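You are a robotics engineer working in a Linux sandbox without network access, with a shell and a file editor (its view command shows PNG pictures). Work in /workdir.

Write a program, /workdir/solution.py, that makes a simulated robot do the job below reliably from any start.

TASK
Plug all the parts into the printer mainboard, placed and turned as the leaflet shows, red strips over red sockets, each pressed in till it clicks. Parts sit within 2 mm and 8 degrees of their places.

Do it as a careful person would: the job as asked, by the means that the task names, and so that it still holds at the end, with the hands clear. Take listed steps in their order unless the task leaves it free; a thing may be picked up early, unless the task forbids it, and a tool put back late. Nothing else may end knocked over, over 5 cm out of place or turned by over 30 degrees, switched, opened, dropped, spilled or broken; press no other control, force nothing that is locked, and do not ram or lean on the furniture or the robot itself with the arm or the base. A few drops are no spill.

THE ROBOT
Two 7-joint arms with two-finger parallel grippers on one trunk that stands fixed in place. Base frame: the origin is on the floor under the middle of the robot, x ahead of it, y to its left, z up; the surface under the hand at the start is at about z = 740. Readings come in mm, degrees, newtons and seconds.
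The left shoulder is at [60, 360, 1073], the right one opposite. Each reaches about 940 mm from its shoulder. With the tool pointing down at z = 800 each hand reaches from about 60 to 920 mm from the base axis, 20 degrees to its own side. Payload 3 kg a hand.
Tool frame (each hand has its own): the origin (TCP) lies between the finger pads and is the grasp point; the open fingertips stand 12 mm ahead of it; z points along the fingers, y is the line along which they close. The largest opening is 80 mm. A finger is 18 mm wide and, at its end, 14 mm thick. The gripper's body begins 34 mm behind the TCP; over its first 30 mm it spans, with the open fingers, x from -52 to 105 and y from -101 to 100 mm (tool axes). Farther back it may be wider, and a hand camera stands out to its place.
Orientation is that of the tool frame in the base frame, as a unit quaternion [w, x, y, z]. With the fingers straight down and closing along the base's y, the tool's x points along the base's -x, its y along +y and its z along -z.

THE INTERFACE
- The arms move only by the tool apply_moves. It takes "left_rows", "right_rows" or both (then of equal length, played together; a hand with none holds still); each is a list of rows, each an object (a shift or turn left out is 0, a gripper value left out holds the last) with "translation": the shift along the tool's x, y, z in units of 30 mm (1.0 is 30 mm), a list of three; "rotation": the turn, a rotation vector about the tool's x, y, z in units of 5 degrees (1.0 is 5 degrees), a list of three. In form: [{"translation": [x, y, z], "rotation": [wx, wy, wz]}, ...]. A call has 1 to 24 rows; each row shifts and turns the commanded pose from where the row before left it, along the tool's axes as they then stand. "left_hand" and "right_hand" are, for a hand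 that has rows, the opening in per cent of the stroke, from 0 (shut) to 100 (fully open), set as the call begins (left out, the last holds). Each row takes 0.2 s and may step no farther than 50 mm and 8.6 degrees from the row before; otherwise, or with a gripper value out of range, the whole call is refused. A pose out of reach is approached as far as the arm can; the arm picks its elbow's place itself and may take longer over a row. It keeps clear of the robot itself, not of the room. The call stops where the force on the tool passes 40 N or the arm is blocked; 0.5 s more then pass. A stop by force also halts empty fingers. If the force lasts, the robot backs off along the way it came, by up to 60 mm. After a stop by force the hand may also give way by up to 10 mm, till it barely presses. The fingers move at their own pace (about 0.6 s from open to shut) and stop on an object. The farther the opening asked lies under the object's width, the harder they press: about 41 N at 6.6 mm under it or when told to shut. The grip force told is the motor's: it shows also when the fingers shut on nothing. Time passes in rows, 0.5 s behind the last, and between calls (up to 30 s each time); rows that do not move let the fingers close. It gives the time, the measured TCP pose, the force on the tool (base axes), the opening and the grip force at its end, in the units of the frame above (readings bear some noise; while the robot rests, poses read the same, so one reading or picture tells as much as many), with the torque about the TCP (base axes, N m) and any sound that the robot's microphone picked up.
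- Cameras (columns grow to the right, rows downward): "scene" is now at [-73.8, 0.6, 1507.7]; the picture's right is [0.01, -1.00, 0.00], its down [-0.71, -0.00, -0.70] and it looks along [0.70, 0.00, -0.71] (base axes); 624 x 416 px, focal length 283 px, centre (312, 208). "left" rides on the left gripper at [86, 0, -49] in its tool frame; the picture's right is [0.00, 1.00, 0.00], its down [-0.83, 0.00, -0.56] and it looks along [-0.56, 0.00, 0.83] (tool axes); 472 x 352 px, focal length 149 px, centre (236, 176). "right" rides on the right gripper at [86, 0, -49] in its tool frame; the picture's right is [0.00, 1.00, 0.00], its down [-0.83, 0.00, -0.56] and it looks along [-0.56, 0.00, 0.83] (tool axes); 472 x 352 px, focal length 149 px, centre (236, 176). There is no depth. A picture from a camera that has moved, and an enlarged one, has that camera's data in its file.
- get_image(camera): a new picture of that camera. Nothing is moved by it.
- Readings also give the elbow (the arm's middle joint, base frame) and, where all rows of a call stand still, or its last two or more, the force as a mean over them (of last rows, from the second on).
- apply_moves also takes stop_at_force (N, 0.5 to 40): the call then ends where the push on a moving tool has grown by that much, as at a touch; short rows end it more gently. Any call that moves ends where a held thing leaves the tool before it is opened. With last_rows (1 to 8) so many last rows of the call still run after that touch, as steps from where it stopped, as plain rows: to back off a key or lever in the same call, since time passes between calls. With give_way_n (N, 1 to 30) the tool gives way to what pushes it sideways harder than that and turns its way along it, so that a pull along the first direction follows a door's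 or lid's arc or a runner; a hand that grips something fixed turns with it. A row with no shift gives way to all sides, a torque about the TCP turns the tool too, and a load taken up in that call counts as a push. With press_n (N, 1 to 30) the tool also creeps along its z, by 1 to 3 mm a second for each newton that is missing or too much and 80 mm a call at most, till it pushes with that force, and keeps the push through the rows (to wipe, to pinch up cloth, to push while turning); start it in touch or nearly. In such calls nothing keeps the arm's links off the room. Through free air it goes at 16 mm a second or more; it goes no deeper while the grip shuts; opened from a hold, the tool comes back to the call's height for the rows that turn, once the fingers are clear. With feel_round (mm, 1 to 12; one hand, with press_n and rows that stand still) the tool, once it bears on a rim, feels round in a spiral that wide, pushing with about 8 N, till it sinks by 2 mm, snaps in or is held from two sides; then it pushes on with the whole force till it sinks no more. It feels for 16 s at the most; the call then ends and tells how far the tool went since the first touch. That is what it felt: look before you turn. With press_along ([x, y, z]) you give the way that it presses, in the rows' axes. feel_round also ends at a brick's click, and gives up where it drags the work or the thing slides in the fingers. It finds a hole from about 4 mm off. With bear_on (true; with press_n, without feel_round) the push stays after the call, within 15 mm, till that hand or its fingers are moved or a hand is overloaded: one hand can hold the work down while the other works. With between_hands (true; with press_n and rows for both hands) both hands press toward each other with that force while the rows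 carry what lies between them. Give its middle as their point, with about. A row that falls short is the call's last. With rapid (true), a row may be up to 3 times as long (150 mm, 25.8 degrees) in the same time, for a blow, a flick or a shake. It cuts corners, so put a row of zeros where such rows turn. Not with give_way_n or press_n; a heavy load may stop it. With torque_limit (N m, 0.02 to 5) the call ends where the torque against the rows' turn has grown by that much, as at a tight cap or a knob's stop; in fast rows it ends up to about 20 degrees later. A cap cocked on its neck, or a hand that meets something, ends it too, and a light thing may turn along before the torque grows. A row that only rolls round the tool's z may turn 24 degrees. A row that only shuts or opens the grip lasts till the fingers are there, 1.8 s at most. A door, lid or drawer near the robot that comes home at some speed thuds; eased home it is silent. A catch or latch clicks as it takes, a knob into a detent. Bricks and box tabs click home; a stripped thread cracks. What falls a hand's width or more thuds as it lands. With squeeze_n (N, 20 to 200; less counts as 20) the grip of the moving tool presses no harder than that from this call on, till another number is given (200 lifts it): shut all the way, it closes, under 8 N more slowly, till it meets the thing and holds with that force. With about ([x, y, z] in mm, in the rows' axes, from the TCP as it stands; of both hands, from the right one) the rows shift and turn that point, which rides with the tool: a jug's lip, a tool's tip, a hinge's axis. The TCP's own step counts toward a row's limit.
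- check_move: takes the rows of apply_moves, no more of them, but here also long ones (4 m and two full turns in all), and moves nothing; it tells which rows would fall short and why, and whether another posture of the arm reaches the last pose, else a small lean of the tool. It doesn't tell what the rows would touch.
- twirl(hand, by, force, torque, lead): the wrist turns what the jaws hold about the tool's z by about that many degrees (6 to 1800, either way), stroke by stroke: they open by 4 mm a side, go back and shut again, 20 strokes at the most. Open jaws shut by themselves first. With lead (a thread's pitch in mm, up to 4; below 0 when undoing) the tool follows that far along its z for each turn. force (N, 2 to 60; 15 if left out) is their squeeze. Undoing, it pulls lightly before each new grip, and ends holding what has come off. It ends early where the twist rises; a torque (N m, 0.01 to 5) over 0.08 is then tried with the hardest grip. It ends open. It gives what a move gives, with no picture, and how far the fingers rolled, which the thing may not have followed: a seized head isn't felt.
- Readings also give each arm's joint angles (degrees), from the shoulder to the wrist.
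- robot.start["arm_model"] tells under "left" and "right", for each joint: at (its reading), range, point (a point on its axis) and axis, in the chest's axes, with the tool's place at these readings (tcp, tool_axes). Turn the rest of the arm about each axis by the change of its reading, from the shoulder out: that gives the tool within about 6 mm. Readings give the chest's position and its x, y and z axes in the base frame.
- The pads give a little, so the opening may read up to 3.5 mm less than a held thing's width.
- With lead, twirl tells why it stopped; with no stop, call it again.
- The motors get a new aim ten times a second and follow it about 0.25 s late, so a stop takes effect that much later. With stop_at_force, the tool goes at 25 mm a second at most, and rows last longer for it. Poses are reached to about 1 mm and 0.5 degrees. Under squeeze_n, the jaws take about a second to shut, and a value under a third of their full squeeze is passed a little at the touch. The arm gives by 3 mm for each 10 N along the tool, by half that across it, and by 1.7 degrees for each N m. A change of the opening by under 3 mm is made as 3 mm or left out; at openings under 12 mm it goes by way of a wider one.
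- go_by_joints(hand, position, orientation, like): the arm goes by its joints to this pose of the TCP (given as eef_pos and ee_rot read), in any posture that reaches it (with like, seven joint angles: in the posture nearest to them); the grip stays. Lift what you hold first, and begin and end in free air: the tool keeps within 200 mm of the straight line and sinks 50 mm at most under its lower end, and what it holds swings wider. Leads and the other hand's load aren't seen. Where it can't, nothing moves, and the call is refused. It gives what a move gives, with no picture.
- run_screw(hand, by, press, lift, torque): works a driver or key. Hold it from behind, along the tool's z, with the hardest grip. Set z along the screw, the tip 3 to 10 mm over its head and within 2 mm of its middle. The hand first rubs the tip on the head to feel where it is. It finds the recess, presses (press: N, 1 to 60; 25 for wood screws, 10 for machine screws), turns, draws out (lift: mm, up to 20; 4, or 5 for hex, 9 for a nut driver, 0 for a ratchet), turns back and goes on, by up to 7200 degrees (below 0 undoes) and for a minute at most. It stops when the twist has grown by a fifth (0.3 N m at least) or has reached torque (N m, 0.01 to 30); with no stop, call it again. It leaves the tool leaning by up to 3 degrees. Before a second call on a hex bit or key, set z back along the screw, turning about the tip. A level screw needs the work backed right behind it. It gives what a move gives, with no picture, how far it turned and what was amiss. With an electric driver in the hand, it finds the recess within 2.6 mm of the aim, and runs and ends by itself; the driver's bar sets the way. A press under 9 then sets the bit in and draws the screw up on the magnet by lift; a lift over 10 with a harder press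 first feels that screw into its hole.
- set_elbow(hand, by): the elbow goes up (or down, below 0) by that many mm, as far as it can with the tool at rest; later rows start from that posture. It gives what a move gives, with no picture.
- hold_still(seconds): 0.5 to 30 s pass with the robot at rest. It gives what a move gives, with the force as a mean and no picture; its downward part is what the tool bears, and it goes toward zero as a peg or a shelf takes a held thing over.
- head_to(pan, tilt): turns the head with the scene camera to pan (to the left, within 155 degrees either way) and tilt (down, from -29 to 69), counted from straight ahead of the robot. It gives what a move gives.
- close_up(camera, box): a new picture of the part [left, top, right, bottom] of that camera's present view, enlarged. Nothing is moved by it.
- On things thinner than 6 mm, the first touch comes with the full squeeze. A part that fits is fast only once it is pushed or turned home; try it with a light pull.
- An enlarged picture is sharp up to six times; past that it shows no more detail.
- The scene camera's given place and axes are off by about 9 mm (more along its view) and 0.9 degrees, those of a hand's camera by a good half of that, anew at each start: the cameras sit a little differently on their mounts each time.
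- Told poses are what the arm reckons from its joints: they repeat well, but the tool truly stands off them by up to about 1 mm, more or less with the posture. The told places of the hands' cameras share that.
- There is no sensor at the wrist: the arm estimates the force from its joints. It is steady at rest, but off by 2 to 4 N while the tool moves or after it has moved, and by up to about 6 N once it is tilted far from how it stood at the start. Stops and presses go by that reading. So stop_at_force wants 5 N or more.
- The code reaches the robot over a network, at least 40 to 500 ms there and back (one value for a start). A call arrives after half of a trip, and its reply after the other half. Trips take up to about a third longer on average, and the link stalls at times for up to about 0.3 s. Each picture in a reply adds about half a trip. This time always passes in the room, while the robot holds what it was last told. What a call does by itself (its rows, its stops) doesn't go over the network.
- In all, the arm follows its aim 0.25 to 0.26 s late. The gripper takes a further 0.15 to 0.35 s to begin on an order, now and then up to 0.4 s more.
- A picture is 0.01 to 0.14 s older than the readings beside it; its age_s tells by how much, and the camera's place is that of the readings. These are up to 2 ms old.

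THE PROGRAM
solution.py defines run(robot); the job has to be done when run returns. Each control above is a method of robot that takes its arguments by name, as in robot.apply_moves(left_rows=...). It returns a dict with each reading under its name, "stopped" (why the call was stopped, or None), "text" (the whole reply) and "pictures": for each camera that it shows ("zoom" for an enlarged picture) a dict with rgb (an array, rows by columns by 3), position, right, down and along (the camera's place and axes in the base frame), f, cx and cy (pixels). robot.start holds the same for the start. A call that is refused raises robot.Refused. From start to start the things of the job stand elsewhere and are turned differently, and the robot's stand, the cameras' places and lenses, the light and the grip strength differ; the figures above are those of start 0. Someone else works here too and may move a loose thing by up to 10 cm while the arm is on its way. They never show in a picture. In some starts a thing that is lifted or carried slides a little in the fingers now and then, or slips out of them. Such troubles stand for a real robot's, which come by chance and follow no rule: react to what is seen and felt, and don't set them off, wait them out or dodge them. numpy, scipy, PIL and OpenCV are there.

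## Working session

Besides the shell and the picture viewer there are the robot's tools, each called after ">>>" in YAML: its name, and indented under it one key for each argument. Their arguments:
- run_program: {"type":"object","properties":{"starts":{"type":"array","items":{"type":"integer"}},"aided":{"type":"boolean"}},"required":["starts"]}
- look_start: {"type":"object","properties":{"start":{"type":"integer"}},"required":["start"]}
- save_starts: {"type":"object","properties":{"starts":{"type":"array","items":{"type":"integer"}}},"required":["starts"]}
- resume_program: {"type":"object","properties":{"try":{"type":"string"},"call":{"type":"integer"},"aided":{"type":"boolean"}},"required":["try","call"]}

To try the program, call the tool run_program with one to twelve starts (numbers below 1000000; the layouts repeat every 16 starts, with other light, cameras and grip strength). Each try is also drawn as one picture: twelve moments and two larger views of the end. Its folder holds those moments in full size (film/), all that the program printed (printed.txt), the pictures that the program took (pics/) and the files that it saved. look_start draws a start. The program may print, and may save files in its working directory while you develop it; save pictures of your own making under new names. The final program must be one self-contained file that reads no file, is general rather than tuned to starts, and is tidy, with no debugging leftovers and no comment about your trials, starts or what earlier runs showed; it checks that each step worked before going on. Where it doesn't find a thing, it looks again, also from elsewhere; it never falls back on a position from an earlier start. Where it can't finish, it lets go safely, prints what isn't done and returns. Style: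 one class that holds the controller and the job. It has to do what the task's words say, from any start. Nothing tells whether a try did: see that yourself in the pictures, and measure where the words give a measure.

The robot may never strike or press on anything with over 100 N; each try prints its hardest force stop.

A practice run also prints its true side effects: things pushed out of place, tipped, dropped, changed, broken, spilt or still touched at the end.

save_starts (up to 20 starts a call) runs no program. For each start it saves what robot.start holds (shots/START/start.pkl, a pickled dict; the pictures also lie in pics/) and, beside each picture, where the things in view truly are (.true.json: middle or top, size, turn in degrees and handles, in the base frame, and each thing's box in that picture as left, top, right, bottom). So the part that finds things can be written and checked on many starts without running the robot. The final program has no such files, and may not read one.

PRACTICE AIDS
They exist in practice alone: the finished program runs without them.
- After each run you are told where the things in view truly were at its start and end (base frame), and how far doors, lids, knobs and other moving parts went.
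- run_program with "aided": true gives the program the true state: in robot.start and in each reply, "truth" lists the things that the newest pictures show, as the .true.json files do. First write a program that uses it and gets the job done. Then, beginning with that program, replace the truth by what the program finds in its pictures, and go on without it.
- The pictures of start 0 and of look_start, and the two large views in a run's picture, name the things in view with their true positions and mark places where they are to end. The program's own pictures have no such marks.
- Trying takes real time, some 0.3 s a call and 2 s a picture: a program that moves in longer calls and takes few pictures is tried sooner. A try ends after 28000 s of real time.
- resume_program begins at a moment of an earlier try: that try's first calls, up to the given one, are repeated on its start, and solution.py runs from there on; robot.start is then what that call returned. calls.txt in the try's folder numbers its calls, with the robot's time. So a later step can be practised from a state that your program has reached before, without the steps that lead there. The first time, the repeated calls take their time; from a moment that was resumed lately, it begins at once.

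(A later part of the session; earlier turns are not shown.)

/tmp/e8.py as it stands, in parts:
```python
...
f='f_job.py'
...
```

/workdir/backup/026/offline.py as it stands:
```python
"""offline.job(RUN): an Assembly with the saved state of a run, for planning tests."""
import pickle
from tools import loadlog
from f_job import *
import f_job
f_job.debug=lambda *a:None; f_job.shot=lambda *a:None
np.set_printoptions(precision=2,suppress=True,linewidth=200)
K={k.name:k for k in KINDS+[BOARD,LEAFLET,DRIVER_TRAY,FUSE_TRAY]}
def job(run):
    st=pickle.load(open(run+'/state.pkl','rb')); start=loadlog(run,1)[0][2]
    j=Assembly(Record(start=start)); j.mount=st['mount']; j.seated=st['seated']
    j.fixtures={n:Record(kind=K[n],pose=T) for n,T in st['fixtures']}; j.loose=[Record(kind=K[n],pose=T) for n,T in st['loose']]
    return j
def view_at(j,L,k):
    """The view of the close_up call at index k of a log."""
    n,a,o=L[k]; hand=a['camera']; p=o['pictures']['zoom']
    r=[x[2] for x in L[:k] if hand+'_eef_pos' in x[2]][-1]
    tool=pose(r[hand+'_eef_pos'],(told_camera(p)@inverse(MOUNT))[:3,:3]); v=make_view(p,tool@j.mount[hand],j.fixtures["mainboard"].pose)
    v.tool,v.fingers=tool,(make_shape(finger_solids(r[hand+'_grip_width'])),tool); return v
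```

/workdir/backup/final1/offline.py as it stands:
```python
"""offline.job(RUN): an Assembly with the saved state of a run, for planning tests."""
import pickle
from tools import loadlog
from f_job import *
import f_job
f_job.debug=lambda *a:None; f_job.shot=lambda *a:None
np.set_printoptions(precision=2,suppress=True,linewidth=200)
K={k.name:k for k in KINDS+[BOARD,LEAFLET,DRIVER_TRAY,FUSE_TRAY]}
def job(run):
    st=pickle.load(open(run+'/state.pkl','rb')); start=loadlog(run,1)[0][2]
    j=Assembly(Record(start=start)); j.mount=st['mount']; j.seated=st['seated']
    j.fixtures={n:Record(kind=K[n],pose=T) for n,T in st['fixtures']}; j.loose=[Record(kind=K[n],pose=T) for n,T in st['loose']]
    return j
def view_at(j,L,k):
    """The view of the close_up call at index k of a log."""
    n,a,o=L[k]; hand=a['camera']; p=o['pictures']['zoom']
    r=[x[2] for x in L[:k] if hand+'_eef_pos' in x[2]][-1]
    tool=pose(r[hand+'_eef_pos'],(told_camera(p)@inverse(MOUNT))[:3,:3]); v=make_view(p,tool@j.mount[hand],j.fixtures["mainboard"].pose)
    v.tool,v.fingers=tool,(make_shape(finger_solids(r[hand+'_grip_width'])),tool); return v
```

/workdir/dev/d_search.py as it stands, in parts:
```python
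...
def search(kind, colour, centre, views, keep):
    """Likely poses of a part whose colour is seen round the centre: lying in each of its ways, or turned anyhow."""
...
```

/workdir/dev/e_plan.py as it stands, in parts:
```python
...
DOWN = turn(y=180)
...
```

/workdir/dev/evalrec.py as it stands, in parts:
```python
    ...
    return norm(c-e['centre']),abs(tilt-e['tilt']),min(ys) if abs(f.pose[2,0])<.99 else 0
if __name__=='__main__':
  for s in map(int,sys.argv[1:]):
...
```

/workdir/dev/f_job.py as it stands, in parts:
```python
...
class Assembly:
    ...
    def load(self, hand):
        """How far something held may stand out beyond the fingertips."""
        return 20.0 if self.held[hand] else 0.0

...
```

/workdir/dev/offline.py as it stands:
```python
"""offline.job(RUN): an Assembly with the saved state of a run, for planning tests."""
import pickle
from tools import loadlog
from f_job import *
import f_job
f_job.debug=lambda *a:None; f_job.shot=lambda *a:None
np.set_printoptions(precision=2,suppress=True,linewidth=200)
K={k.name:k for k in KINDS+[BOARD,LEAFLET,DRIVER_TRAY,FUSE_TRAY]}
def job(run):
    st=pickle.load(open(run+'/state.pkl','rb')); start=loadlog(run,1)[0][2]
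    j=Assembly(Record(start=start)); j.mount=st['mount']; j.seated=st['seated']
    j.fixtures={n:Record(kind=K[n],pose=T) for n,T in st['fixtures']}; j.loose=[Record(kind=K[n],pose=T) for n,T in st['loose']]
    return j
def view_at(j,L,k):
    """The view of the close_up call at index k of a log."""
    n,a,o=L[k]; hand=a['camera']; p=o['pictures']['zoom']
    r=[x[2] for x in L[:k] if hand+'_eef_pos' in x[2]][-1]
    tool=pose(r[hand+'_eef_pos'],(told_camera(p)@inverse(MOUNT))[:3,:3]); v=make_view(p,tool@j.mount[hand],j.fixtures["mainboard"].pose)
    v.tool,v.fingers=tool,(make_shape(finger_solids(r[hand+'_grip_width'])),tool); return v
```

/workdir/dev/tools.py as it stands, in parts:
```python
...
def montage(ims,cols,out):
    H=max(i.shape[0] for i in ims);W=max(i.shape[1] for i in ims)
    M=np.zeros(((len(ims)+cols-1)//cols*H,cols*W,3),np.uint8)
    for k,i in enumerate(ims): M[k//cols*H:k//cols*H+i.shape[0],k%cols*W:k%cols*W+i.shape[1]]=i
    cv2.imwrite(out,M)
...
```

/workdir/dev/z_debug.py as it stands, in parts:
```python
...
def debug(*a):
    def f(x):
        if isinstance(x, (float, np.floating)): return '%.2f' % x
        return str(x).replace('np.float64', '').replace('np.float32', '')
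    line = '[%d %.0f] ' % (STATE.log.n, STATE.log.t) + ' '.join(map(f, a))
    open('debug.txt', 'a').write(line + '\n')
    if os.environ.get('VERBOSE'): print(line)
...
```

>>> run_program:
  starts: [123,124,125,126,127,128,129,130]

```text
start 123: the program ran to its end; ended at 1608 s after 1108 calls; force stops 0; side effects: none; picture: runs/027_start123/film.png
truly, at the start (base frame, mm): printer mainboard middle [696.0, 76.0, 752.0], turned -87.0 degrees; stepper driver middle [540.0, 18.0, 747.0], turned 172.0 degrees; stepper driver middle [763.0, -140.0, 757.0], turned 90.0 degrees; stepper driver middle [790.0, -60.0, 751.0], turned 1.0 degrees; stepper driver middle [523.0, -178.0, 747.0], turned -143.0 degrees; stepper driver middle [687.0, -140.0, 757.0], turned -90.0 degrees; wireless module middle [804.0, -264.0, 747.0], turned 149.0 degrees; heater relay middle [813.0, 59.0, 748.0], turned 73.0 degrees; memory card middle [685.0, 278.0, 760.0], turned -90.0 degrees; terminal block middle [597.0, 295.0, 746.0], turned 42.0 degrees; terminal block middle [564.0, 439.0, 746.0], turned -148.0 degrees; blade fuse middle [730.0, 223.0, 742.0], turned -25.0 degrees; blade fuse middle [727.0, 371.0, 756.0], turned -90.0 degrees; blade fuse middle [821.0, 252.0, 742.0], turned 89.0 degrees; driver tray middle [725.0, -140.0, 746.0], turned -90.0 degrees; fuse tray middle [725.0, 340.0, 748.0], turned -90.0 degrees
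truly, at the end (base frame, mm): printer mainboard middle [637.0, 88.0, 752.0], turned -89.0 degrees; stepper driver middle [672.0, 43.0, 766.0], turned -89.0 degrees; stepper driver middle [671.0, 72.0, 766.0], turned -89.0 degrees; stepper driver middle [672.0, 14.0, 766.0], turned -89.0 degrees; stepper driver middle [670.0, 130.0, 766.0], turned -89.0 degrees; stepper driver middle [671.0, 101.0, 766.0], turned -89.0 degrees; wireless module middle [612.0, 19.0, 761.0], turned -89.0 degrees; heater relay middle [631.0, 90.0, 765.0], turned 91.0 degrees; memory card middle [593.0, 57.0, 768.0], turned -89.0 degrees; terminal block middle [634.0, 163.0, 766.0], turned 91.0 degrees; terminal block middle [670.0, 163.0, 766.0], turned 91.0 degrees; blade fuse middle [596.0, 128.0, 764.0], turned 90.0 degrees; fuse tray middle [725.0, 340.0, 748.0], turned -90.0 degrees
All parts are plugged in.

start 124: the program ran to its end; ended at 1778 s after 1128 calls; force stops 0; side effects: none; picture: runs/027_start124/film.png
truly, at the start (base frame, mm): printer mainboard middle [619.0, 164.0, 752.0], turned -91.0 degrees; stepper driver middle [873.0, -82.0, 747.0], turned 163.0 degrees; stepper driver middle [713.0, -90.0, 757.0], turned 90.0 degrees; stepper driver middle [490.0, 10.0, 747.0], turned -151.0 degrees; stepper driver middle [823.0, -151.0, 747.0], turned 73.0 degrees; stepper driver middle [637.0, -90.0, 757.0], turned -90.0 degrees; wireless module middle [560.0, -64.0, 747.0], turned -148.0 degrees; heater relay middle [522.0, 485.0, 748.0], turned -142.0 degrees; memory card middle [635.0, 328.0, 760.0], turned -90.0 degrees; terminal block middle [538.0, 376.0, 746.0], turned 65.0 degrees; terminal block middle [565.0, 499.0, 746.0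], turned -89.0 degrees; blade fuse middle [677.0, 421.0, 756.0], turned -90.0 degrees; blade fuse middle [748.0, 296.0, 751.0], turned -136.0 degrees; driver tray middle [675.0, -90.0, 746.0], turned -90.0 degrees; fuse tray middle [675.0, 390.0, 748.0], turned -90.0 degrees
truly, at the end (base frame, mm): printer mainboard middle [618.0, 164.0, 752.0], turned -91.0 degrees; stepper driver middle [651.0, 90.0, 766.0], turned -91.0 degrees; stepper driver middle [652.0, 148.0, 766.0], turned -91.0 degrees; stepper driver middle [653.0, 206.0, 766.0], turned -91.0 degrees; stepper driver middle [652.0, 119.0, 766.0], turned -91.0 degrees; wireless module middle [591.0, 96.0, 761.0], turned -91.0 degrees; heater relay middle [612.0, 166.0, 765.0], turned -91.0 degrees; memory card middle [574.0, 135.0, 768.0], turned -91.0 degrees; terminal block middle [617.0, 239.0, 766.0], turned 89.0 degrees; terminal block middle [653.0, 239.0, 766.0], turned -91.0 degrees; fuse tray middle [672.0, 389.0, 748.0], turned -91.0 degrees
All parts are plugged in.

start 125: the program ran to its end; ended at 1705 s after 1137 calls; force stops 0; side effects: none; picture: runs/027_start125/film.png
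truly, at the start (base frame, mm): printer mainboard middle [600.0, 0.0, 752.0], turned -90.0 degrees; stepper driver middle [694.0, -109.0, 747.0], turned -124.0 degrees; stepper driver middle [663.0, -240.0, 757.0], turned 90.0 degrees; stepper driver middle [466.0, -61.0, 747.0], turned 65.0 degrees; stepper driver middle [731.0, -307.0, 747.0], turned 96.0 degrees; stepper driver middle [587.0, -240.0, 757.0], turned -90.0 degrees; wireless module middle [545.0, -330.0, 749.0], turned 20.0 degrees; heater relay middle [561.0, 132.0, 748.0], turned -25.0 degrees; memory card middle [583.0, 181.0, 760.0], turned -94.0 degrees; terminal block middle [606.0, 125.0, 746.0], turned -86.0 degrees; terminal block middle [722.0, 243.0, 750.0], turned 43.0 degrees; blade fuse middle [427.0, 271.0, 742.0], turned 158.0 degrees; blade fuse middle [631.0, 270.0, 756.0], turned -94.0 degrees; blade fuse middle [566.0, 337.0, 751.0], turned 176.0 degrees; driver tray middle [625.0, -240.0, 746.0], turned -90.0 degrees; fuse tray middle [627.0, 239.0, 748.0], turned -94.0 degrees
truly, at the end (base frame, mm): printer mainboard middle [599.0, 3.0, 752.0], turned -89.0 degrees; stepper driver middle [633.0, -42.0, 766.0], turned -89.0 degrees; stepper driver middle [633.0, -71.0, 766.0], turned -90.0 degrees; stepper driver middle [633.0, 16.0, 766.0], turned -89.0 degrees; stepper driver middle [633.0, -13.0, 766.0], turned -90.0 degrees; stepper driver middle [632.0, 45.0, 766.0], turned -90.0 degrees; wireless module middle [573.0, -66.0, 761.0], turned -89.0 degrees; heater relay middle [593.0, 5.0, 765.0], turned 90.0 degrees; memory card middle [555.0, -28.0, 769.0], turned -90.0 degrees; terminal block middle [596.0, 78.0, 766.0], turned -89.0 degrees; terminal block middle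 [632.0, 78.0, 766.0], turned -90.0 degrees; blade fuse middle [558.0, 78.0, 764.0], turned 90.0 degrees; blade fuse middle [558.0, 43.0, 764.0], turned -90.0 degrees; blade fuse middle [559.0, 10.0, 764.0], turned 90.0 degrees; driver tray middle [626.0, -240.0, 746.0], turned -89.0 degrees; fuse tray middle [631.0, 239.0, 748.0], turned -95.0 degrees
All parts are plugged in.

start 126: the program ran to its end; ended at 1250 s after 967 calls; force stops 0; side effects: none; picture: runs/027_start126/film.png
truly, at the start (base frame, mm): printer mainboard middle [600.0, 50.0, 752.0], turned -90.0 degrees; stepper driver middle [729.0, 100.0, 747.0], turned -152.0 degrees; stepper driver middle [663.0, -190.0, 757.0], turned 90.0 degrees; stepper driver middle [583.0, -342.0, 747.0], turned 29.0 degrees; stepper driver middle [789.0, -188.0, 747.0], turned 98.0 degrees; stepper driver middle [587.0, -190.0, 757.0], turned -90.0 degrees; wireless module middle [475.0, -51.0, 747.0], turned 102.0 degrees; heater relay middle [462.0, 188.0, 748.0], turned -106.0 degrees; memory card middle [585.0, 228.0, 760.0], turned -90.0 degrees; terminal block middle [623.0, 245.0, 750.0], turned -54.0 degrees; terminal block middle [612.0, 174.0, 746.0], turned 86.0 degrees; blade fuse middle [643.0, 488.0, 742.0], turned 34.0 degrees; blade fuse middle [627.0, 321.0, 756.0], turned -90.0 degrees; blade fuse middle [810.0, 335.0, 742.0], turned 24.0 degrees; driver tray middle [625.0, -190.0, 746.0], turned -90.0 degrees; fuse tray middle [625.0, 290.0, 748.0], turned -90.0 degrees
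truly, at the end (base frame, mm): printer mainboard middle [598.0, 52.0, 752.0], turned -89.0 degrees; stepper driver middle [633.0, -22.0, 766.0], turned -89.0 degrees; stepper driver middle [632.0, 65.0, 766.0], turned -90.0 degrees; stepper driver middle [632.0, 36.0, 766.0], turned -89.0 degrees; stepper driver middle [633.0, 7.0, 766.0], turned -89.0 degrees; stepper driver middle [632.0, 94.0, 766.0], turned -89.0 degrees; wireless module middle [573.0, -16.0, 761.0], turned -89.0 degrees; heater relay middle [592.0, 54.0, 765.0], turned 90.0 degrees; memory card middle [555.0, 21.0, 769.0], turned -89.0 degrees; terminal block middle [631.0, 127.0, 766.0], turned -89.0 degrees; terminal block middle [595.0, 127.0, 766.0], turned -89.0 degrees; blade fuse middle [557.0, 127.0, 764.0], turned 90.0 degrees; fuse tray middle [621.0, 291.0, 748.0], turned -90.0 degrees; driver tray middle [625.0, -190.0, 746.0], turned -90.0 degrees
All parts are plugged in.

start 127: the program ran to its end; ended at 1408 s after 983 calls; force stops 0; side effects: none; picture: runs/027_start127/film.png
truly, at the start (base frame, mm): printer mainboard middle [571.0, 33.0, 752.0], turned -90.0 degrees; stepper driver middle [763.0, -201.0, 747.0], turned -120.0 degrees; stepper driver middle [663.0, -190.0, 757.0], turned 90.0 degrees; stepper driver middle [706.0, -339.0, 747.0], turned 27.0 degrees; stepper driver middle [362.0, -28.0, 747.0], turned -113.0 degrees; stepper driver middle [587.0, -190.0, 757.0], turned -90.0 degrees; wireless module middle [508.0, -296.0, 747.0], turned 8.0 degrees; heater relay middle [539.0, 264.0, 752.0], turned -81.0 degrees; memory card middle [557.0, 200.0, 760.0], turned -94.0 degrees; terminal block middle [831.0, 339.0, 746.0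], turned 87.0 degrees; terminal block middle [687.0, 440.0, 746.0], turned -106.0 degrees; blade fuse middle [683.0, 131.0, 742.0], turned 58.0 degrees; blade fuse middle [605.0, 289.0, 756.0], turned -94.0 degrees; blade fuse middle [543.0, 169.0, 751.0], turned -171.0 degrees; fuse tray middle [601.0, 259.0, 748.0], turned -94.0 degrees; driver tray middle [625.0, -190.0, 746.0], turned -90.0 degrees
truly, at the end (base frame, mm): printer mainboard middle [570.0, 34.0, 752.0], turned -90.0 degrees; stepper driver middle [604.0, -40.0, 766.0], turned -90.0 degrees; stepper driver middle [604.0, 47.0, 766.0], turned -90.0 degrees; stepper driver middle [604.0, 18.0, 766.0], turned -90.0 degrees; stepper driver middle [604.0, -11.0, 766.0], turned -90.0 degrees; stepper driver middle [604.0, 76.0, 766.0], turned -90.0 degrees; wireless module middle [544.0, -34.0, 761.0], turned -90.0 degrees; heater relay middle [565.0, 36.0, 766.0], turned 90.0 degrees; memory card middle [526.0, 4.0, 768.0], turned -91.0 degrees; terminal block middle [569.0, 109.0, 766.0], turned -91.0 degrees; terminal block middle [605.0, 109.0, 766.0], turned -90.0 degrees; blade fuse middle [531.0, 109.0, 764.0], turned 90.0 degrees; blade fuse middle [530.0, 75.0, 764.0], turned -91.0 degrees; blade fuse middle [530.0, 41.0, 764.0], turned -90.0 degrees; fuse tray middle [599.0, 258.0, 748.0], turned -95.0 degrees; driver tray middle [624.0, -190.0, 746.0], turned -90.0 degrees
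All parts are plugged in.

start 128: the program ran to its end; ended at 1277 s after 956 calls; force stops 0; side effects: none; picture: runs/027_start128/film.png
truly, at the start (base frame, mm): printer mainboard middle [682.0, 38.0, 752.0], turned -89.0 degrees; stepper driver middle [775.0, -149.0, 747.0], turned 168.0 degrees; stepper driver middle [713.0, -190.0, 757.0], turned 90.0 degrees; stepper driver middle [795.0, -100.0, 747.0], turned 29.0 degrees; stepper driver middle [546.0, -113.0, 747.0], turned 28.0 degrees; stepper driver middle [637.0, -190.0, 757.0], turned -90.0 degrees; wireless module middle [677.0, -254.0, 751.0], turned 99.0 degrees; heater relay middle [723.0, 154.0, 748.0], turned -102.0 degrees; memory card middle [620.0, 211.0, 760.0], turned -92.0 degrees; terminal block middle [606.0, 323.0, 750.0], turned 151.0 degrees; terminal block middle [571.0, 199.0, 750.0], turned -107.0 degrees; blade fuse middle [578.0, -32.0, 742.0], turned -20.0 degrees; blade fuse middle [650.0, 212.0, 746.0], turned 152.0 degrees; driver tray middle [675.0, -190.0, 746.0], turned -90.0 degrees; fuse tray middle [662.0, 272.0, 748.0], turned -92.0 degrees
truly, at the end (base frame, mm): printer mainboard middle [683.0, 38.0, 752.0], turned -89.0 degrees; stepper driver middle [718.0, -35.0, 766.0], turned -89.0 degrees; stepper driver middle [717.0, 52.0, 766.0], turned -89.0 degrees; stepper driver middle [716.0, 81.0, 766.0], turned -89.0 degrees; stepper driver middle [718.0, -6.0, 766.0], turned -89.0 degrees; stepper driver middle [717.0, 23.0, 766.0], turned -89.0 degrees; wireless module middle [658.0, -31.0, 762.0], turned -89.0 degrees; heater relay middle [677.0, 40.0, 765.0], turned -89.0 degrees; memory card middle [640.0, 7.0, 768.0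], turned -89.0 degrees; terminal block middle [679.0, 113.0, 766.0], turned -89.0 degrees; terminal block middle [715.0, 114.0, 766.0], turned 91.0 degrees; blade fuse middle [641.0, 112.0, 764.0], turned -89.0 degrees; blade fuse middle [643.0, 44.0, 764.0], turned -89.0 degrees; fuse tray middle [662.0, 272.0, 748.0], turned -92.0 degrees; driver tray middle [676.0, -190.0, 746.0], turned -90.0 degrees
All parts are plugged in.

start 129: the program ran to its end; ended at 1538 s after 1135 calls; force stops 0; side effects: none; picture: runs/027_start129/film.png
truly, at the start (base frame, mm): printer mainboard middle [600.0, 50.0, 752.0], turned -90.0 degrees; stepper driver middle [721.0, 103.0, 747.0], turned 90.0 degrees; stepper driver middle [663.0, -190.0, 757.0], turned 90.0 degrees; stepper driver middle [486.0, -58.0, 747.0], turned 129.0 degrees; stepper driver middle [712.0, -37.0, 747.0], turned 125.0 degrees; stepper driver middle [587.0, -190.0, 757.0], turned -90.0 degrees; wireless module middle [652.0, -365.0, 747.0], turned 40.0 degrees; heater relay middle [759.0, 357.0, 748.0], turned -156.0 degrees; memory card middle [585.0, 228.0, 760.0], turned -90.0 degrees; terminal block middle [735.0, 172.0, 746.0], turned -101.0 degrees; terminal block middle [721.0, 439.0, 746.0], turned -87.0 degrees; blade fuse middle [487.0, 158.0, 742.0], turned 174.0 degrees; blade fuse middle [627.0, 321.0, 756.0], turned -90.0 degrees; blade fuse middle [465.0, 477.0, 742.0], turned 3.0 degrees; fuse tray middle [625.0, 290.0, 748.0], turned -90.0 degrees; driver tray middle [625.0, -190.0, 746.0], turned -90.0 degrees
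truly, at the end (base frame, mm): printer mainboard middle [600.0, 51.0, 752.0], turned -91.0 degrees; stepper driver middle [633.0, -23.0, 766.0], turned -91.0 degrees; stepper driver middle [634.0, 64.0, 766.0], turned -91.0 degrees; stepper driver middle [633.0, 6.0, 766.0], turned -90.0 degrees; stepper driver middle [633.0, 35.0, 766.0], turned -91.0 degrees; stepper driver middle [634.0, 93.0, 766.0], turned -91.0 degrees; wireless module middle [573.0, -16.0, 761.0], turned -91.0 degrees; heater relay middle [594.0, 53.0, 765.0], turned -90.0 degrees; memory card middle [555.0, 22.0, 768.0], turned -90.0 degrees; terminal block middle [598.0, 126.0, 766.0], turned -91.0 degrees; terminal block middle [634.0, 126.0, 766.0], turned -91.0 degrees; blade fuse middle [560.0, 127.0, 764.0], turned 89.0 degrees; blade fuse middle [560.0, 92.0, 764.0], turned -91.0 degrees; blade fuse middle [560.0, 59.0, 764.0], turned 90.0 degrees; fuse tray middle [625.0, 290.0, 748.0], turned -90.0 degrees; driver tray middle [625.0, -190.0, 746.0], turned -90.0 degrees
All parts are plugged in.

start 130: the program ran to its end; ended at 1816 s after 1043 calls; force stops 0; side effects: none; picture: runs/027_start130/film.png
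truly, at the start (base frame, mm): printer mainboard middle [578.0, 4.0, 752.0], turned -97.0 degrees; stepper driver middle [813.0, -305.0, 747.0], turned -142.0 degrees; stepper driver middle [663.0, -240.0, 757.0], turned 90.0 degrees; stepper driver middle [386.0, -245.0, 747.0], turned 175.0 degrees; stepper driver middle [461.0, -219.0, 747.0], turned 71.0 degrees; stepper driver middle [587.0, -240.0, 757.0], turned -90.0 degrees; wireless module middle [728.0, -119.0, 747.0], turned 15.0 degrees; heater relay middle [574.0, 229.0, 753.0], turned 16.0 degrees; memory card middle [608.0, 180.0, 760.0], turned -83.0 degrees; terminal block middle [880.0, 227.0, 746.0], turned -57.0 degrees; terminal block middle [707.0, 225.0, 752.0], turned -124.0 degrees; blade fuse middle [723.0, 109.0, 742.0], turned 39.0 degrees; blade fuse middle [638.0, 277.0, 756.0], turned -83.0 degrees; driver tray middle [625.0, -240.0, 746.0], turned -90.0 degrees; fuse tray middle [640.0, 246.0, 748.0], turned -83.0 degrees; leaflet middle [870.0, -16.0, 873.0], turned -92.0 degrees
truly, at the end (base frame, mm): printer mainboard middle [579.0, 3.0, 752.0], turned -97.0 degrees; stepper driver middle [604.0, -74.0, 766.0], turned -97.0 degrees; stepper driver middle [615.0, 12.0, 766.0], turned -97.0 degrees; stepper driver middle [611.0, -17.0, 766.0], turned -97.0 degrees; stepper driver middle [607.0, -45.0, 766.0], turned -97.0 degrees; stepper driver middle [618.0, 41.0, 766.0], turned -97.0 degrees; wireless module middle [545.0, -61.0, 762.0], turned -97.0 degrees; heater relay middle [574.0, 6.0, 765.0], turned -97.0 degrees; memory card middle [532.0, -21.0, 769.0], turned -97.0 degrees; terminal block middle [586.0, 78.0, 766.0], turned -97.0 degrees; terminal block middle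 [622.0, 74.0, 766.0], turned -97.0 degrees; blade fuse middle [549.0, 83.0, 764.0], turned -97.0 degrees; blade fuse middle [544.0, 49.0, 764.0], turned -98.0 degrees; fuse tray middle [641.0, 245.0, 748.0], turned -83.0 degrees; driver tray middle [625.0, -239.0, 746.0], turned -90.0 degrees
All parts are plugged in.
```

```bash
cd /workdir; cat dev/ends.py; ls runs/027_start124; ls runs/027_start124/pics | wc -l; ls runs/027_start124/pics | tail -6; ls runs/027_start124/film; tail -5 runs/027_start124/calls.txt; cat runs/027_start124/pics/$(ls runs/027_start124/pics | grep json | tail -1) | head -c 600; for r in runs/027_*; do echo $r $(grep -c -i "left the tool" $r/calls.txt) $(grep -c go_by_joints $r/calls.txt); done
```

```text
"""ends.py RUNPREFIX: the last whole-board picture of each start -> /tmp/m.png"""
import sys,glob,re; from tools import *
ims=[]
for d in sorted(glob.glob('/workdir/runs/%s_start*'%sys.argv[1])):
    L=loadlog(d); ks=[k for k,e in enumerate(L) if e[0]=='close_up']
    wide=[k for k in ks[-34:] if 60<L[k][1]['box'][2]-L[k][1]['box'][0]]
    k=ks[-25] if len(sys.argv)<3 else ks[-int(sys.argv[2])]
    n=int(re.findall(r'\[(\d+) \d+\] refit mainboard [\d.]+ \[\([\d.]+\), ',open(d+'/debug.txt').read())[-1]); k=n-1
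    im=np.ascontiguousarray(L[k][2]['pictures']['zoom']['rgb'][::-1,::-1,::-1])[30:330,36:436].copy(); cv2.putText(im,d.split('start')[-1],(3,16),0,.6,(255,0,255),2); ims.append(im)
montage(ims,4,'/tmp/m.png')
calls.txt
film
film.png
pics
printed.txt
solution.py
646
995_zoom.json
995_zoom.png
996_zoom.json
996_zoom.png
999_zoom.json
999_zoom.png
00_0s.png
01_55s.png
02_104s.png
03_175s.png
04_281s.png
05_438s.png
06_604s.png
07_784s.png
08_975s.png
09_1205s.png
10_1486s.png
11_1778s.png
1124 1771.0 s close_up
1125 1771.6 s close_up
1126 1772.2 s close_up
1127 1772.8 s close_up
1128 1777.4 s apply_moves
{"position": [685.0, 361.7, 849.9], "right": [0.7186, 0.6955, 0.0021], "down": [0.5754, -0.5962, 0.5598], "along": [0.3906, -0.4012, -0.8285], "f": 894.5, "cx": 233.3, "cy": -4.8, "age_s": 0.097}runs/027_start123 0 0
runs/027_start124 0 0
runs/027_start125 0 0
runs/027_start126 0 0
runs/027_start127 0 0
runs/027_start128 0 0
runs/027_start129 0 0
runs/027_start130 0 0
```

```bash
cd /workdir/dev && cat > ends2.py <<'EOF'
"""ends2.py RUNPREFIX: for final builds; last whole-board picture of each start -> /tmp/m.png, and the calls at which the job looked at the table anew."""
import sys,glob,json,os; from tools import *
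def pics(d):
    return sorted((int(os.path.basename(f).split('_')[0]),f[:-5],json.load(open(f))) for f in glob.glob(d+'/pics/*_zoom.json'))
if __name__=='__main__':
    ims=[]
    for d in sorted(glob.glob('/workdir/runs/%s_start*'%sys.argv[1])):
        P=pics(d); n,f,_=[p for p in P if 250<p[2]['f']<315][-1]
        im=np.ascontiguousarray(cv2.imread(f+'.png')[::-1,::-1])[30:330,36:436].copy(); cv2.putText(im,d.split('start')[-1],(3,16),0,.6,(255,0,255),2); ims.append(im)
        print(d[-12:],'board at',n,'of',P[-1][0],'overviews',[b[0] for a,b in zip(P,P[1:]) if b[0]==a[0]+1 and min(a[2]['position'][2],b[2]['position'][2])>1085])
    montage(ims,4,'/tmp/m.png')
EOF
python3 ends2.py 027
cat > measure.py <<'EOF'
"""measure.py: board-frame errors of pasted end truths (stdin)."""
EOF
rm measure.py
```

```text
027_start123 board at 1146 of 1169 overviews [6, 186, 706]
027_start124 board at 1162 of 1193 overviews [7, 738]
027_start125 board at 1174 of 1202 overviews [6, 203, 856]
027_start126 board at 995 of 1025 overviews [6]
027_start127 board at 1007 of 1042 overviews [6]
027_start128 board at 990 of 1014 overviews [6]
027_start129 board at 1167 of 1196 overviews [6, 627]
027_start130 board at 1078 of 1107 overviews [7]
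```

View /tmp/m.png

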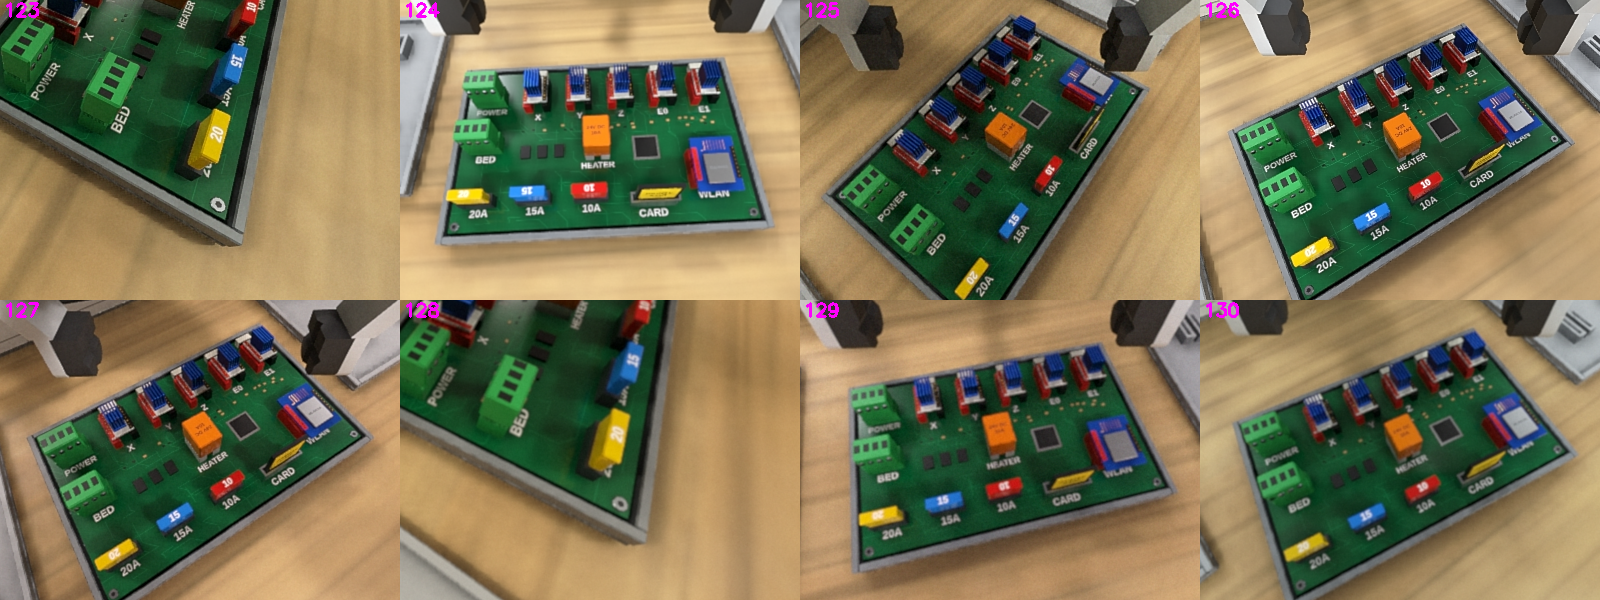

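```bash
cd /workdir/dev && cat > before.py <<'EOF'
"""before.py RUNPREFIX: for final builds; the last pictures before each new look at the table, and the first close looks after -> /tmp/m.png"""
from ends2 import *
ims=[]
for d in sorted(glob.glob('/workdir/runs/%s_start*'%sys.argv[1])):
    P=pics(d)
    for i in [i for i,(a,b) in enumerate(zip(P,P[1:])) if b[0]==a[0]+1 and min(a[2]['position'][2],b[2]['position'][2])>1085][1:]:
        after=[p for p in P[i+2:] if p[2]['f']>600][:2]
        for n,f,_ in P[i-3:i]+after:
            im=cv2.resize(np.ascontiguousarray(cv2.imread(f+'.png')[::-1,::-1]),None,fx=.6,fy=.6,interpolation=cv2.INTER_AREA); cv2.putText(im,'%s: %d'%(d.split('start')[-1],n),(3,16),0,.55,(255,0,255),2); ims.append(im)
montage(ims,5,'/tmp/m.png')
EOF
python3 before.py 027
```

```text
(no output)
```

View /tmp/m.png

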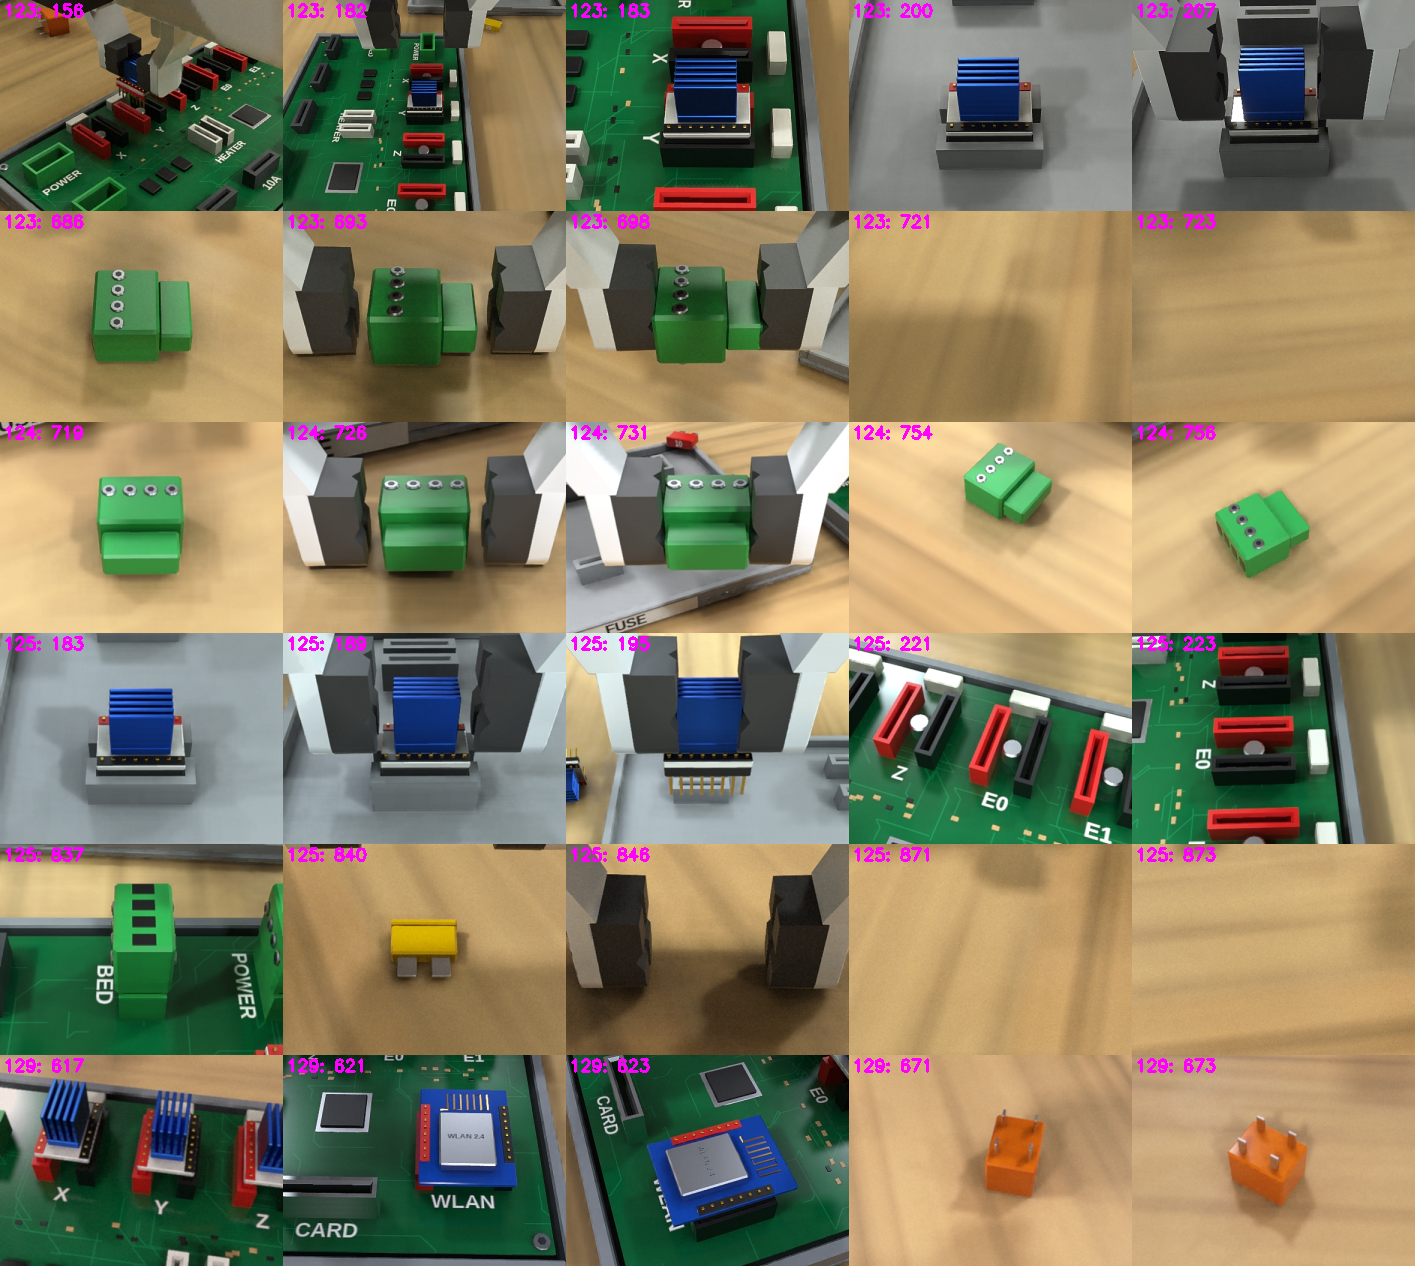

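```bash
cd /workdir/dev && cat > seq.py <<'EOF'
"""seq.py RUN a b [step]: for final builds; the pictures between these numbers -> /tmp/m.png"""
from ends2 import *
P=[p for p in pics(sys.argv[1]) if int(sys.argv[2])<=p[0]<=int(sys.argv[3])][::int(sys.argv[4]) if len(sys.argv)>4 else 1][:42]; ims=[]
for n,f,j in P:
    im=cv2.resize(np.ascontiguousarray(cv2.imread(f+'.png')[::-1,::-1]),None,fx=.45,fy=.45,interpolation=cv2.INTER_AREA); cv2.putText(im,'%d'%n,(3,14),0,.5,(255,0,255),2); ims.append(im)
montage(ims,7,'/tmp/m.png')
EOF
python3 seq.py ../runs/027_start129 530 623
```

```text
(no output)
```

View /tmp/m.png

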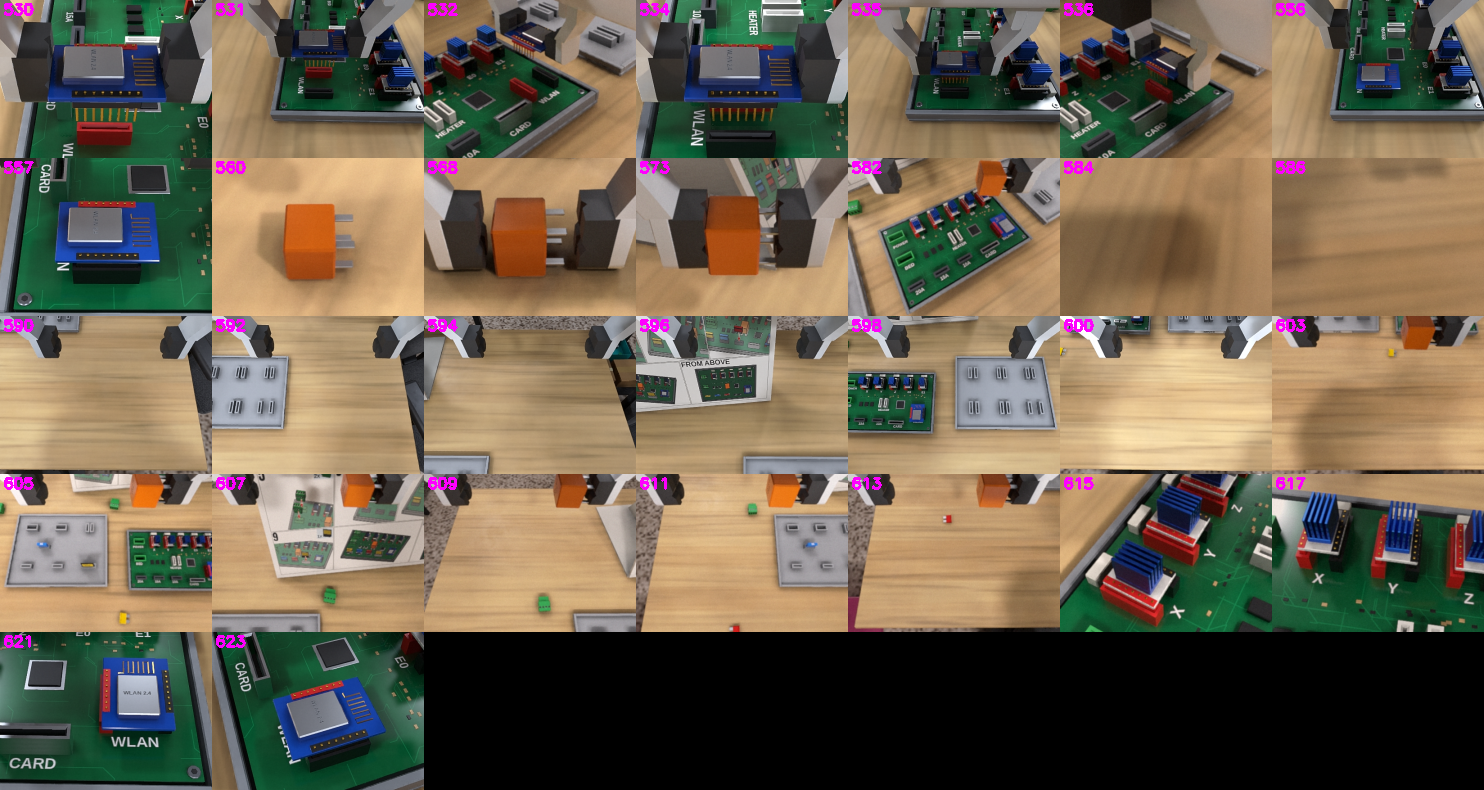

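```bash
cd /workdir; python3 - <<'EOF'
import re,glob,collections
Z={'heater relay':21.7,'stepper driver':22.5,'yellow fuse':18.95,'red fuse':18.95,'blue fuse':18.95,'terminal block':24.05,'wireless module':13.15}
c=collections.Counter()
for f in sorted(glob.glob('runs/02[0-6]_*/debug.txt')+glob.glob('runs/019_*/debug.txt')):
    L=[l.replace('np.float64','') for l in open(f)]
    for i,l in enumerate(L):
        m=re.match(r'\[(\d+) \d+\] PICK ([a-z ]+) \[.*?\] (left|right) (\S+) (\S+)',l)
        if m and m[2] in Z and float(m[4])<=4.001:
            z=any(abs(float(m[5])-Z[m[2]]-g)<0.12 for g in (8,5,3.2)); c[m[2],z]+=1
            if z and m[2]!='terminal block':
                nxt=[x.split('] ',1)[1][:44].strip() for x in L[i+1:i+22] if re.search('SETBACK|PUT DOWN|inspect|PLUG|PASS',x)][:2]
                print(f[5:-10],m[1],m[2],m[4],nxt)
print(sorted(c.items()))
EOF
cd dev; python3 seq.py ../runs/027_start129 624 673; cat t_plan.py
```

```text
019_start84 532 heater relay 4 ['PUT DOWN heater relay [427.2   44.96 756.04]', "inspect orange [423.4   41.5  748.38] [('hea"]
019_start87 332 stepper driver 3.59 ["SETBACK advance Run the stepper driver isn't", 'inspect blue [731.19 -10.68 747.22] []']
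019_start87 387 stepper driver 3.06 ['PUT DOWN stepper driver [390.92 -51.9  762.2', "inspect blue [389.11 -52.73 744.17] [('stepp"]
020_start91 514 heater relay 4 ['PUT DOWN heater relay [476.48  53.67 754.14]', "inspect orange [474.07  53.43 747.9 ] [('hea"]
020_start92 371 stepper driver 2.77 ['PUT DOWN stepper driver [438.65 -57.36 762.8', "inspect blue [436.41 -55.1  746.33] [('stepp"]
021_start100 1190 heater relay 4 ['PUT DOWN heater relay [431.82  45.54 755.35]', "inspect orange [429.25  46.6  746.48] [('hea"]
021_start100 1599 yellow fuse 3.55 ['PUT DOWN yellow fuse [441.15  43.88 756.19]', "inspect yellow [433.1   42.35 742.93] [('yel"]
021_start97 344 stepper driver 2.64 ['PUT DOWN stepper driver [409.76 -52.24 762.7', "inspect blue [409.43 -58.11 750.89] [('stepp"]
021_start97 580 heater relay 4 ['PUT DOWN heater relay [395.68  52.57 752.7 ]', "inspect orange [392.98  53.43 747.81] [('hea"]
023_start100 584 heater relay 4 ['PUT DOWN heater relay [439.97  51.06 757.28]', "inspect orange [442.95  50.33 748.02] [('hea"]
023_start103 329 stepper driver 3.59 ['PUT DOWN stepper driver [408.9  -53.1  762.3', "inspect blue [408.   -57.98 750.19] [('stepp"]
023_start107 467 heater relay 4 ['PUT DOWN heater relay [495.11  48.97 754.4 ]', "inspect orange [498.62  50.5  747.82] [('hea"]
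025_start103 333 stepper driver 3.59 ['PUT DOWN stepper driver [409.14 -53.12 762.6', "inspect blue [408.37 -57.46 750.28] [('stepp"]
025_start108 343 stepper driver 2.76 ['PUT DOWN stepper driver [405.   -50.   769.9', "inspect blue [393.45 -36.19 747.52] [('stepp"]
025_start113 390 stepper driver 2.62 ['PUT DOWN stepper driver [409.01 -52.56 762.2', "inspect blue [409.59 -58.71 749.61] [('stepp"]
025_start113 780 heater relay 4 ['PUT DOWN heater relay [404.91  50.28 752.52]', "inspect orange [408.03  50.49 748.1 ] [('hea"]
026_start116 521 heater relay 4 ['PUT DOWN heater relay [444.97  51.57 754.86]', "inspect orange [448.04  50.72 747.44] [('hea"]
026_start119 435 stepper driver 3.59 ['PUT DOWN stepper driver [408.99 -52.33 762.3', "inspect blue [409.05 -56.19 749.25] [('stepp"]
026_start120 431 stepper driver 3.50 ['PUT DOWN stepper driver [422.72  40.86 762.5', "inspect blue [423.83  39.08 750.5 ] [('stepp"]
[(('heater relay', False), 4), (('heater relay', True), 8), (('red fuse', False), 27), (('stepper driver', False), 14), (('stepper driver', True), 10), (('terminal block', False), 20), (('terminal block', True), 20), (('wireless module', False), 22), (('yellow fuse', False), 11), (('yellow fuse', True), 1)]
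from tools import *
from offline import *
import time
j=job('../runs/015_start53'); j.seated={}; j.loose=[]
print(j.table)
for kind in [DRIVER,WIRELESS,RELAY,TERMINAL,FUSES[0],CARD]:
    for rest in kind.rests:
        out=[]
        for yaw in (10,100,190,280):
            part=Record(kind=kind,pose=shift(540,60,TABLE)@turn(z=yaw)@rest); j.loose=[part]
            g=j.way_to_plug(part,j.obstacles(middle_of(part),part)); out.append('%.1f'%g.merit if g else '-')
        print(kind.name[:8],rest[2,:3].round(1),' '.join(out),end=' | ')
    print()
j=job('../runs/015_start51')
part=Record(kind=FUSES[2],pose=None)
for p in j.loose: print(p.kind.name,middle_of(p))
```

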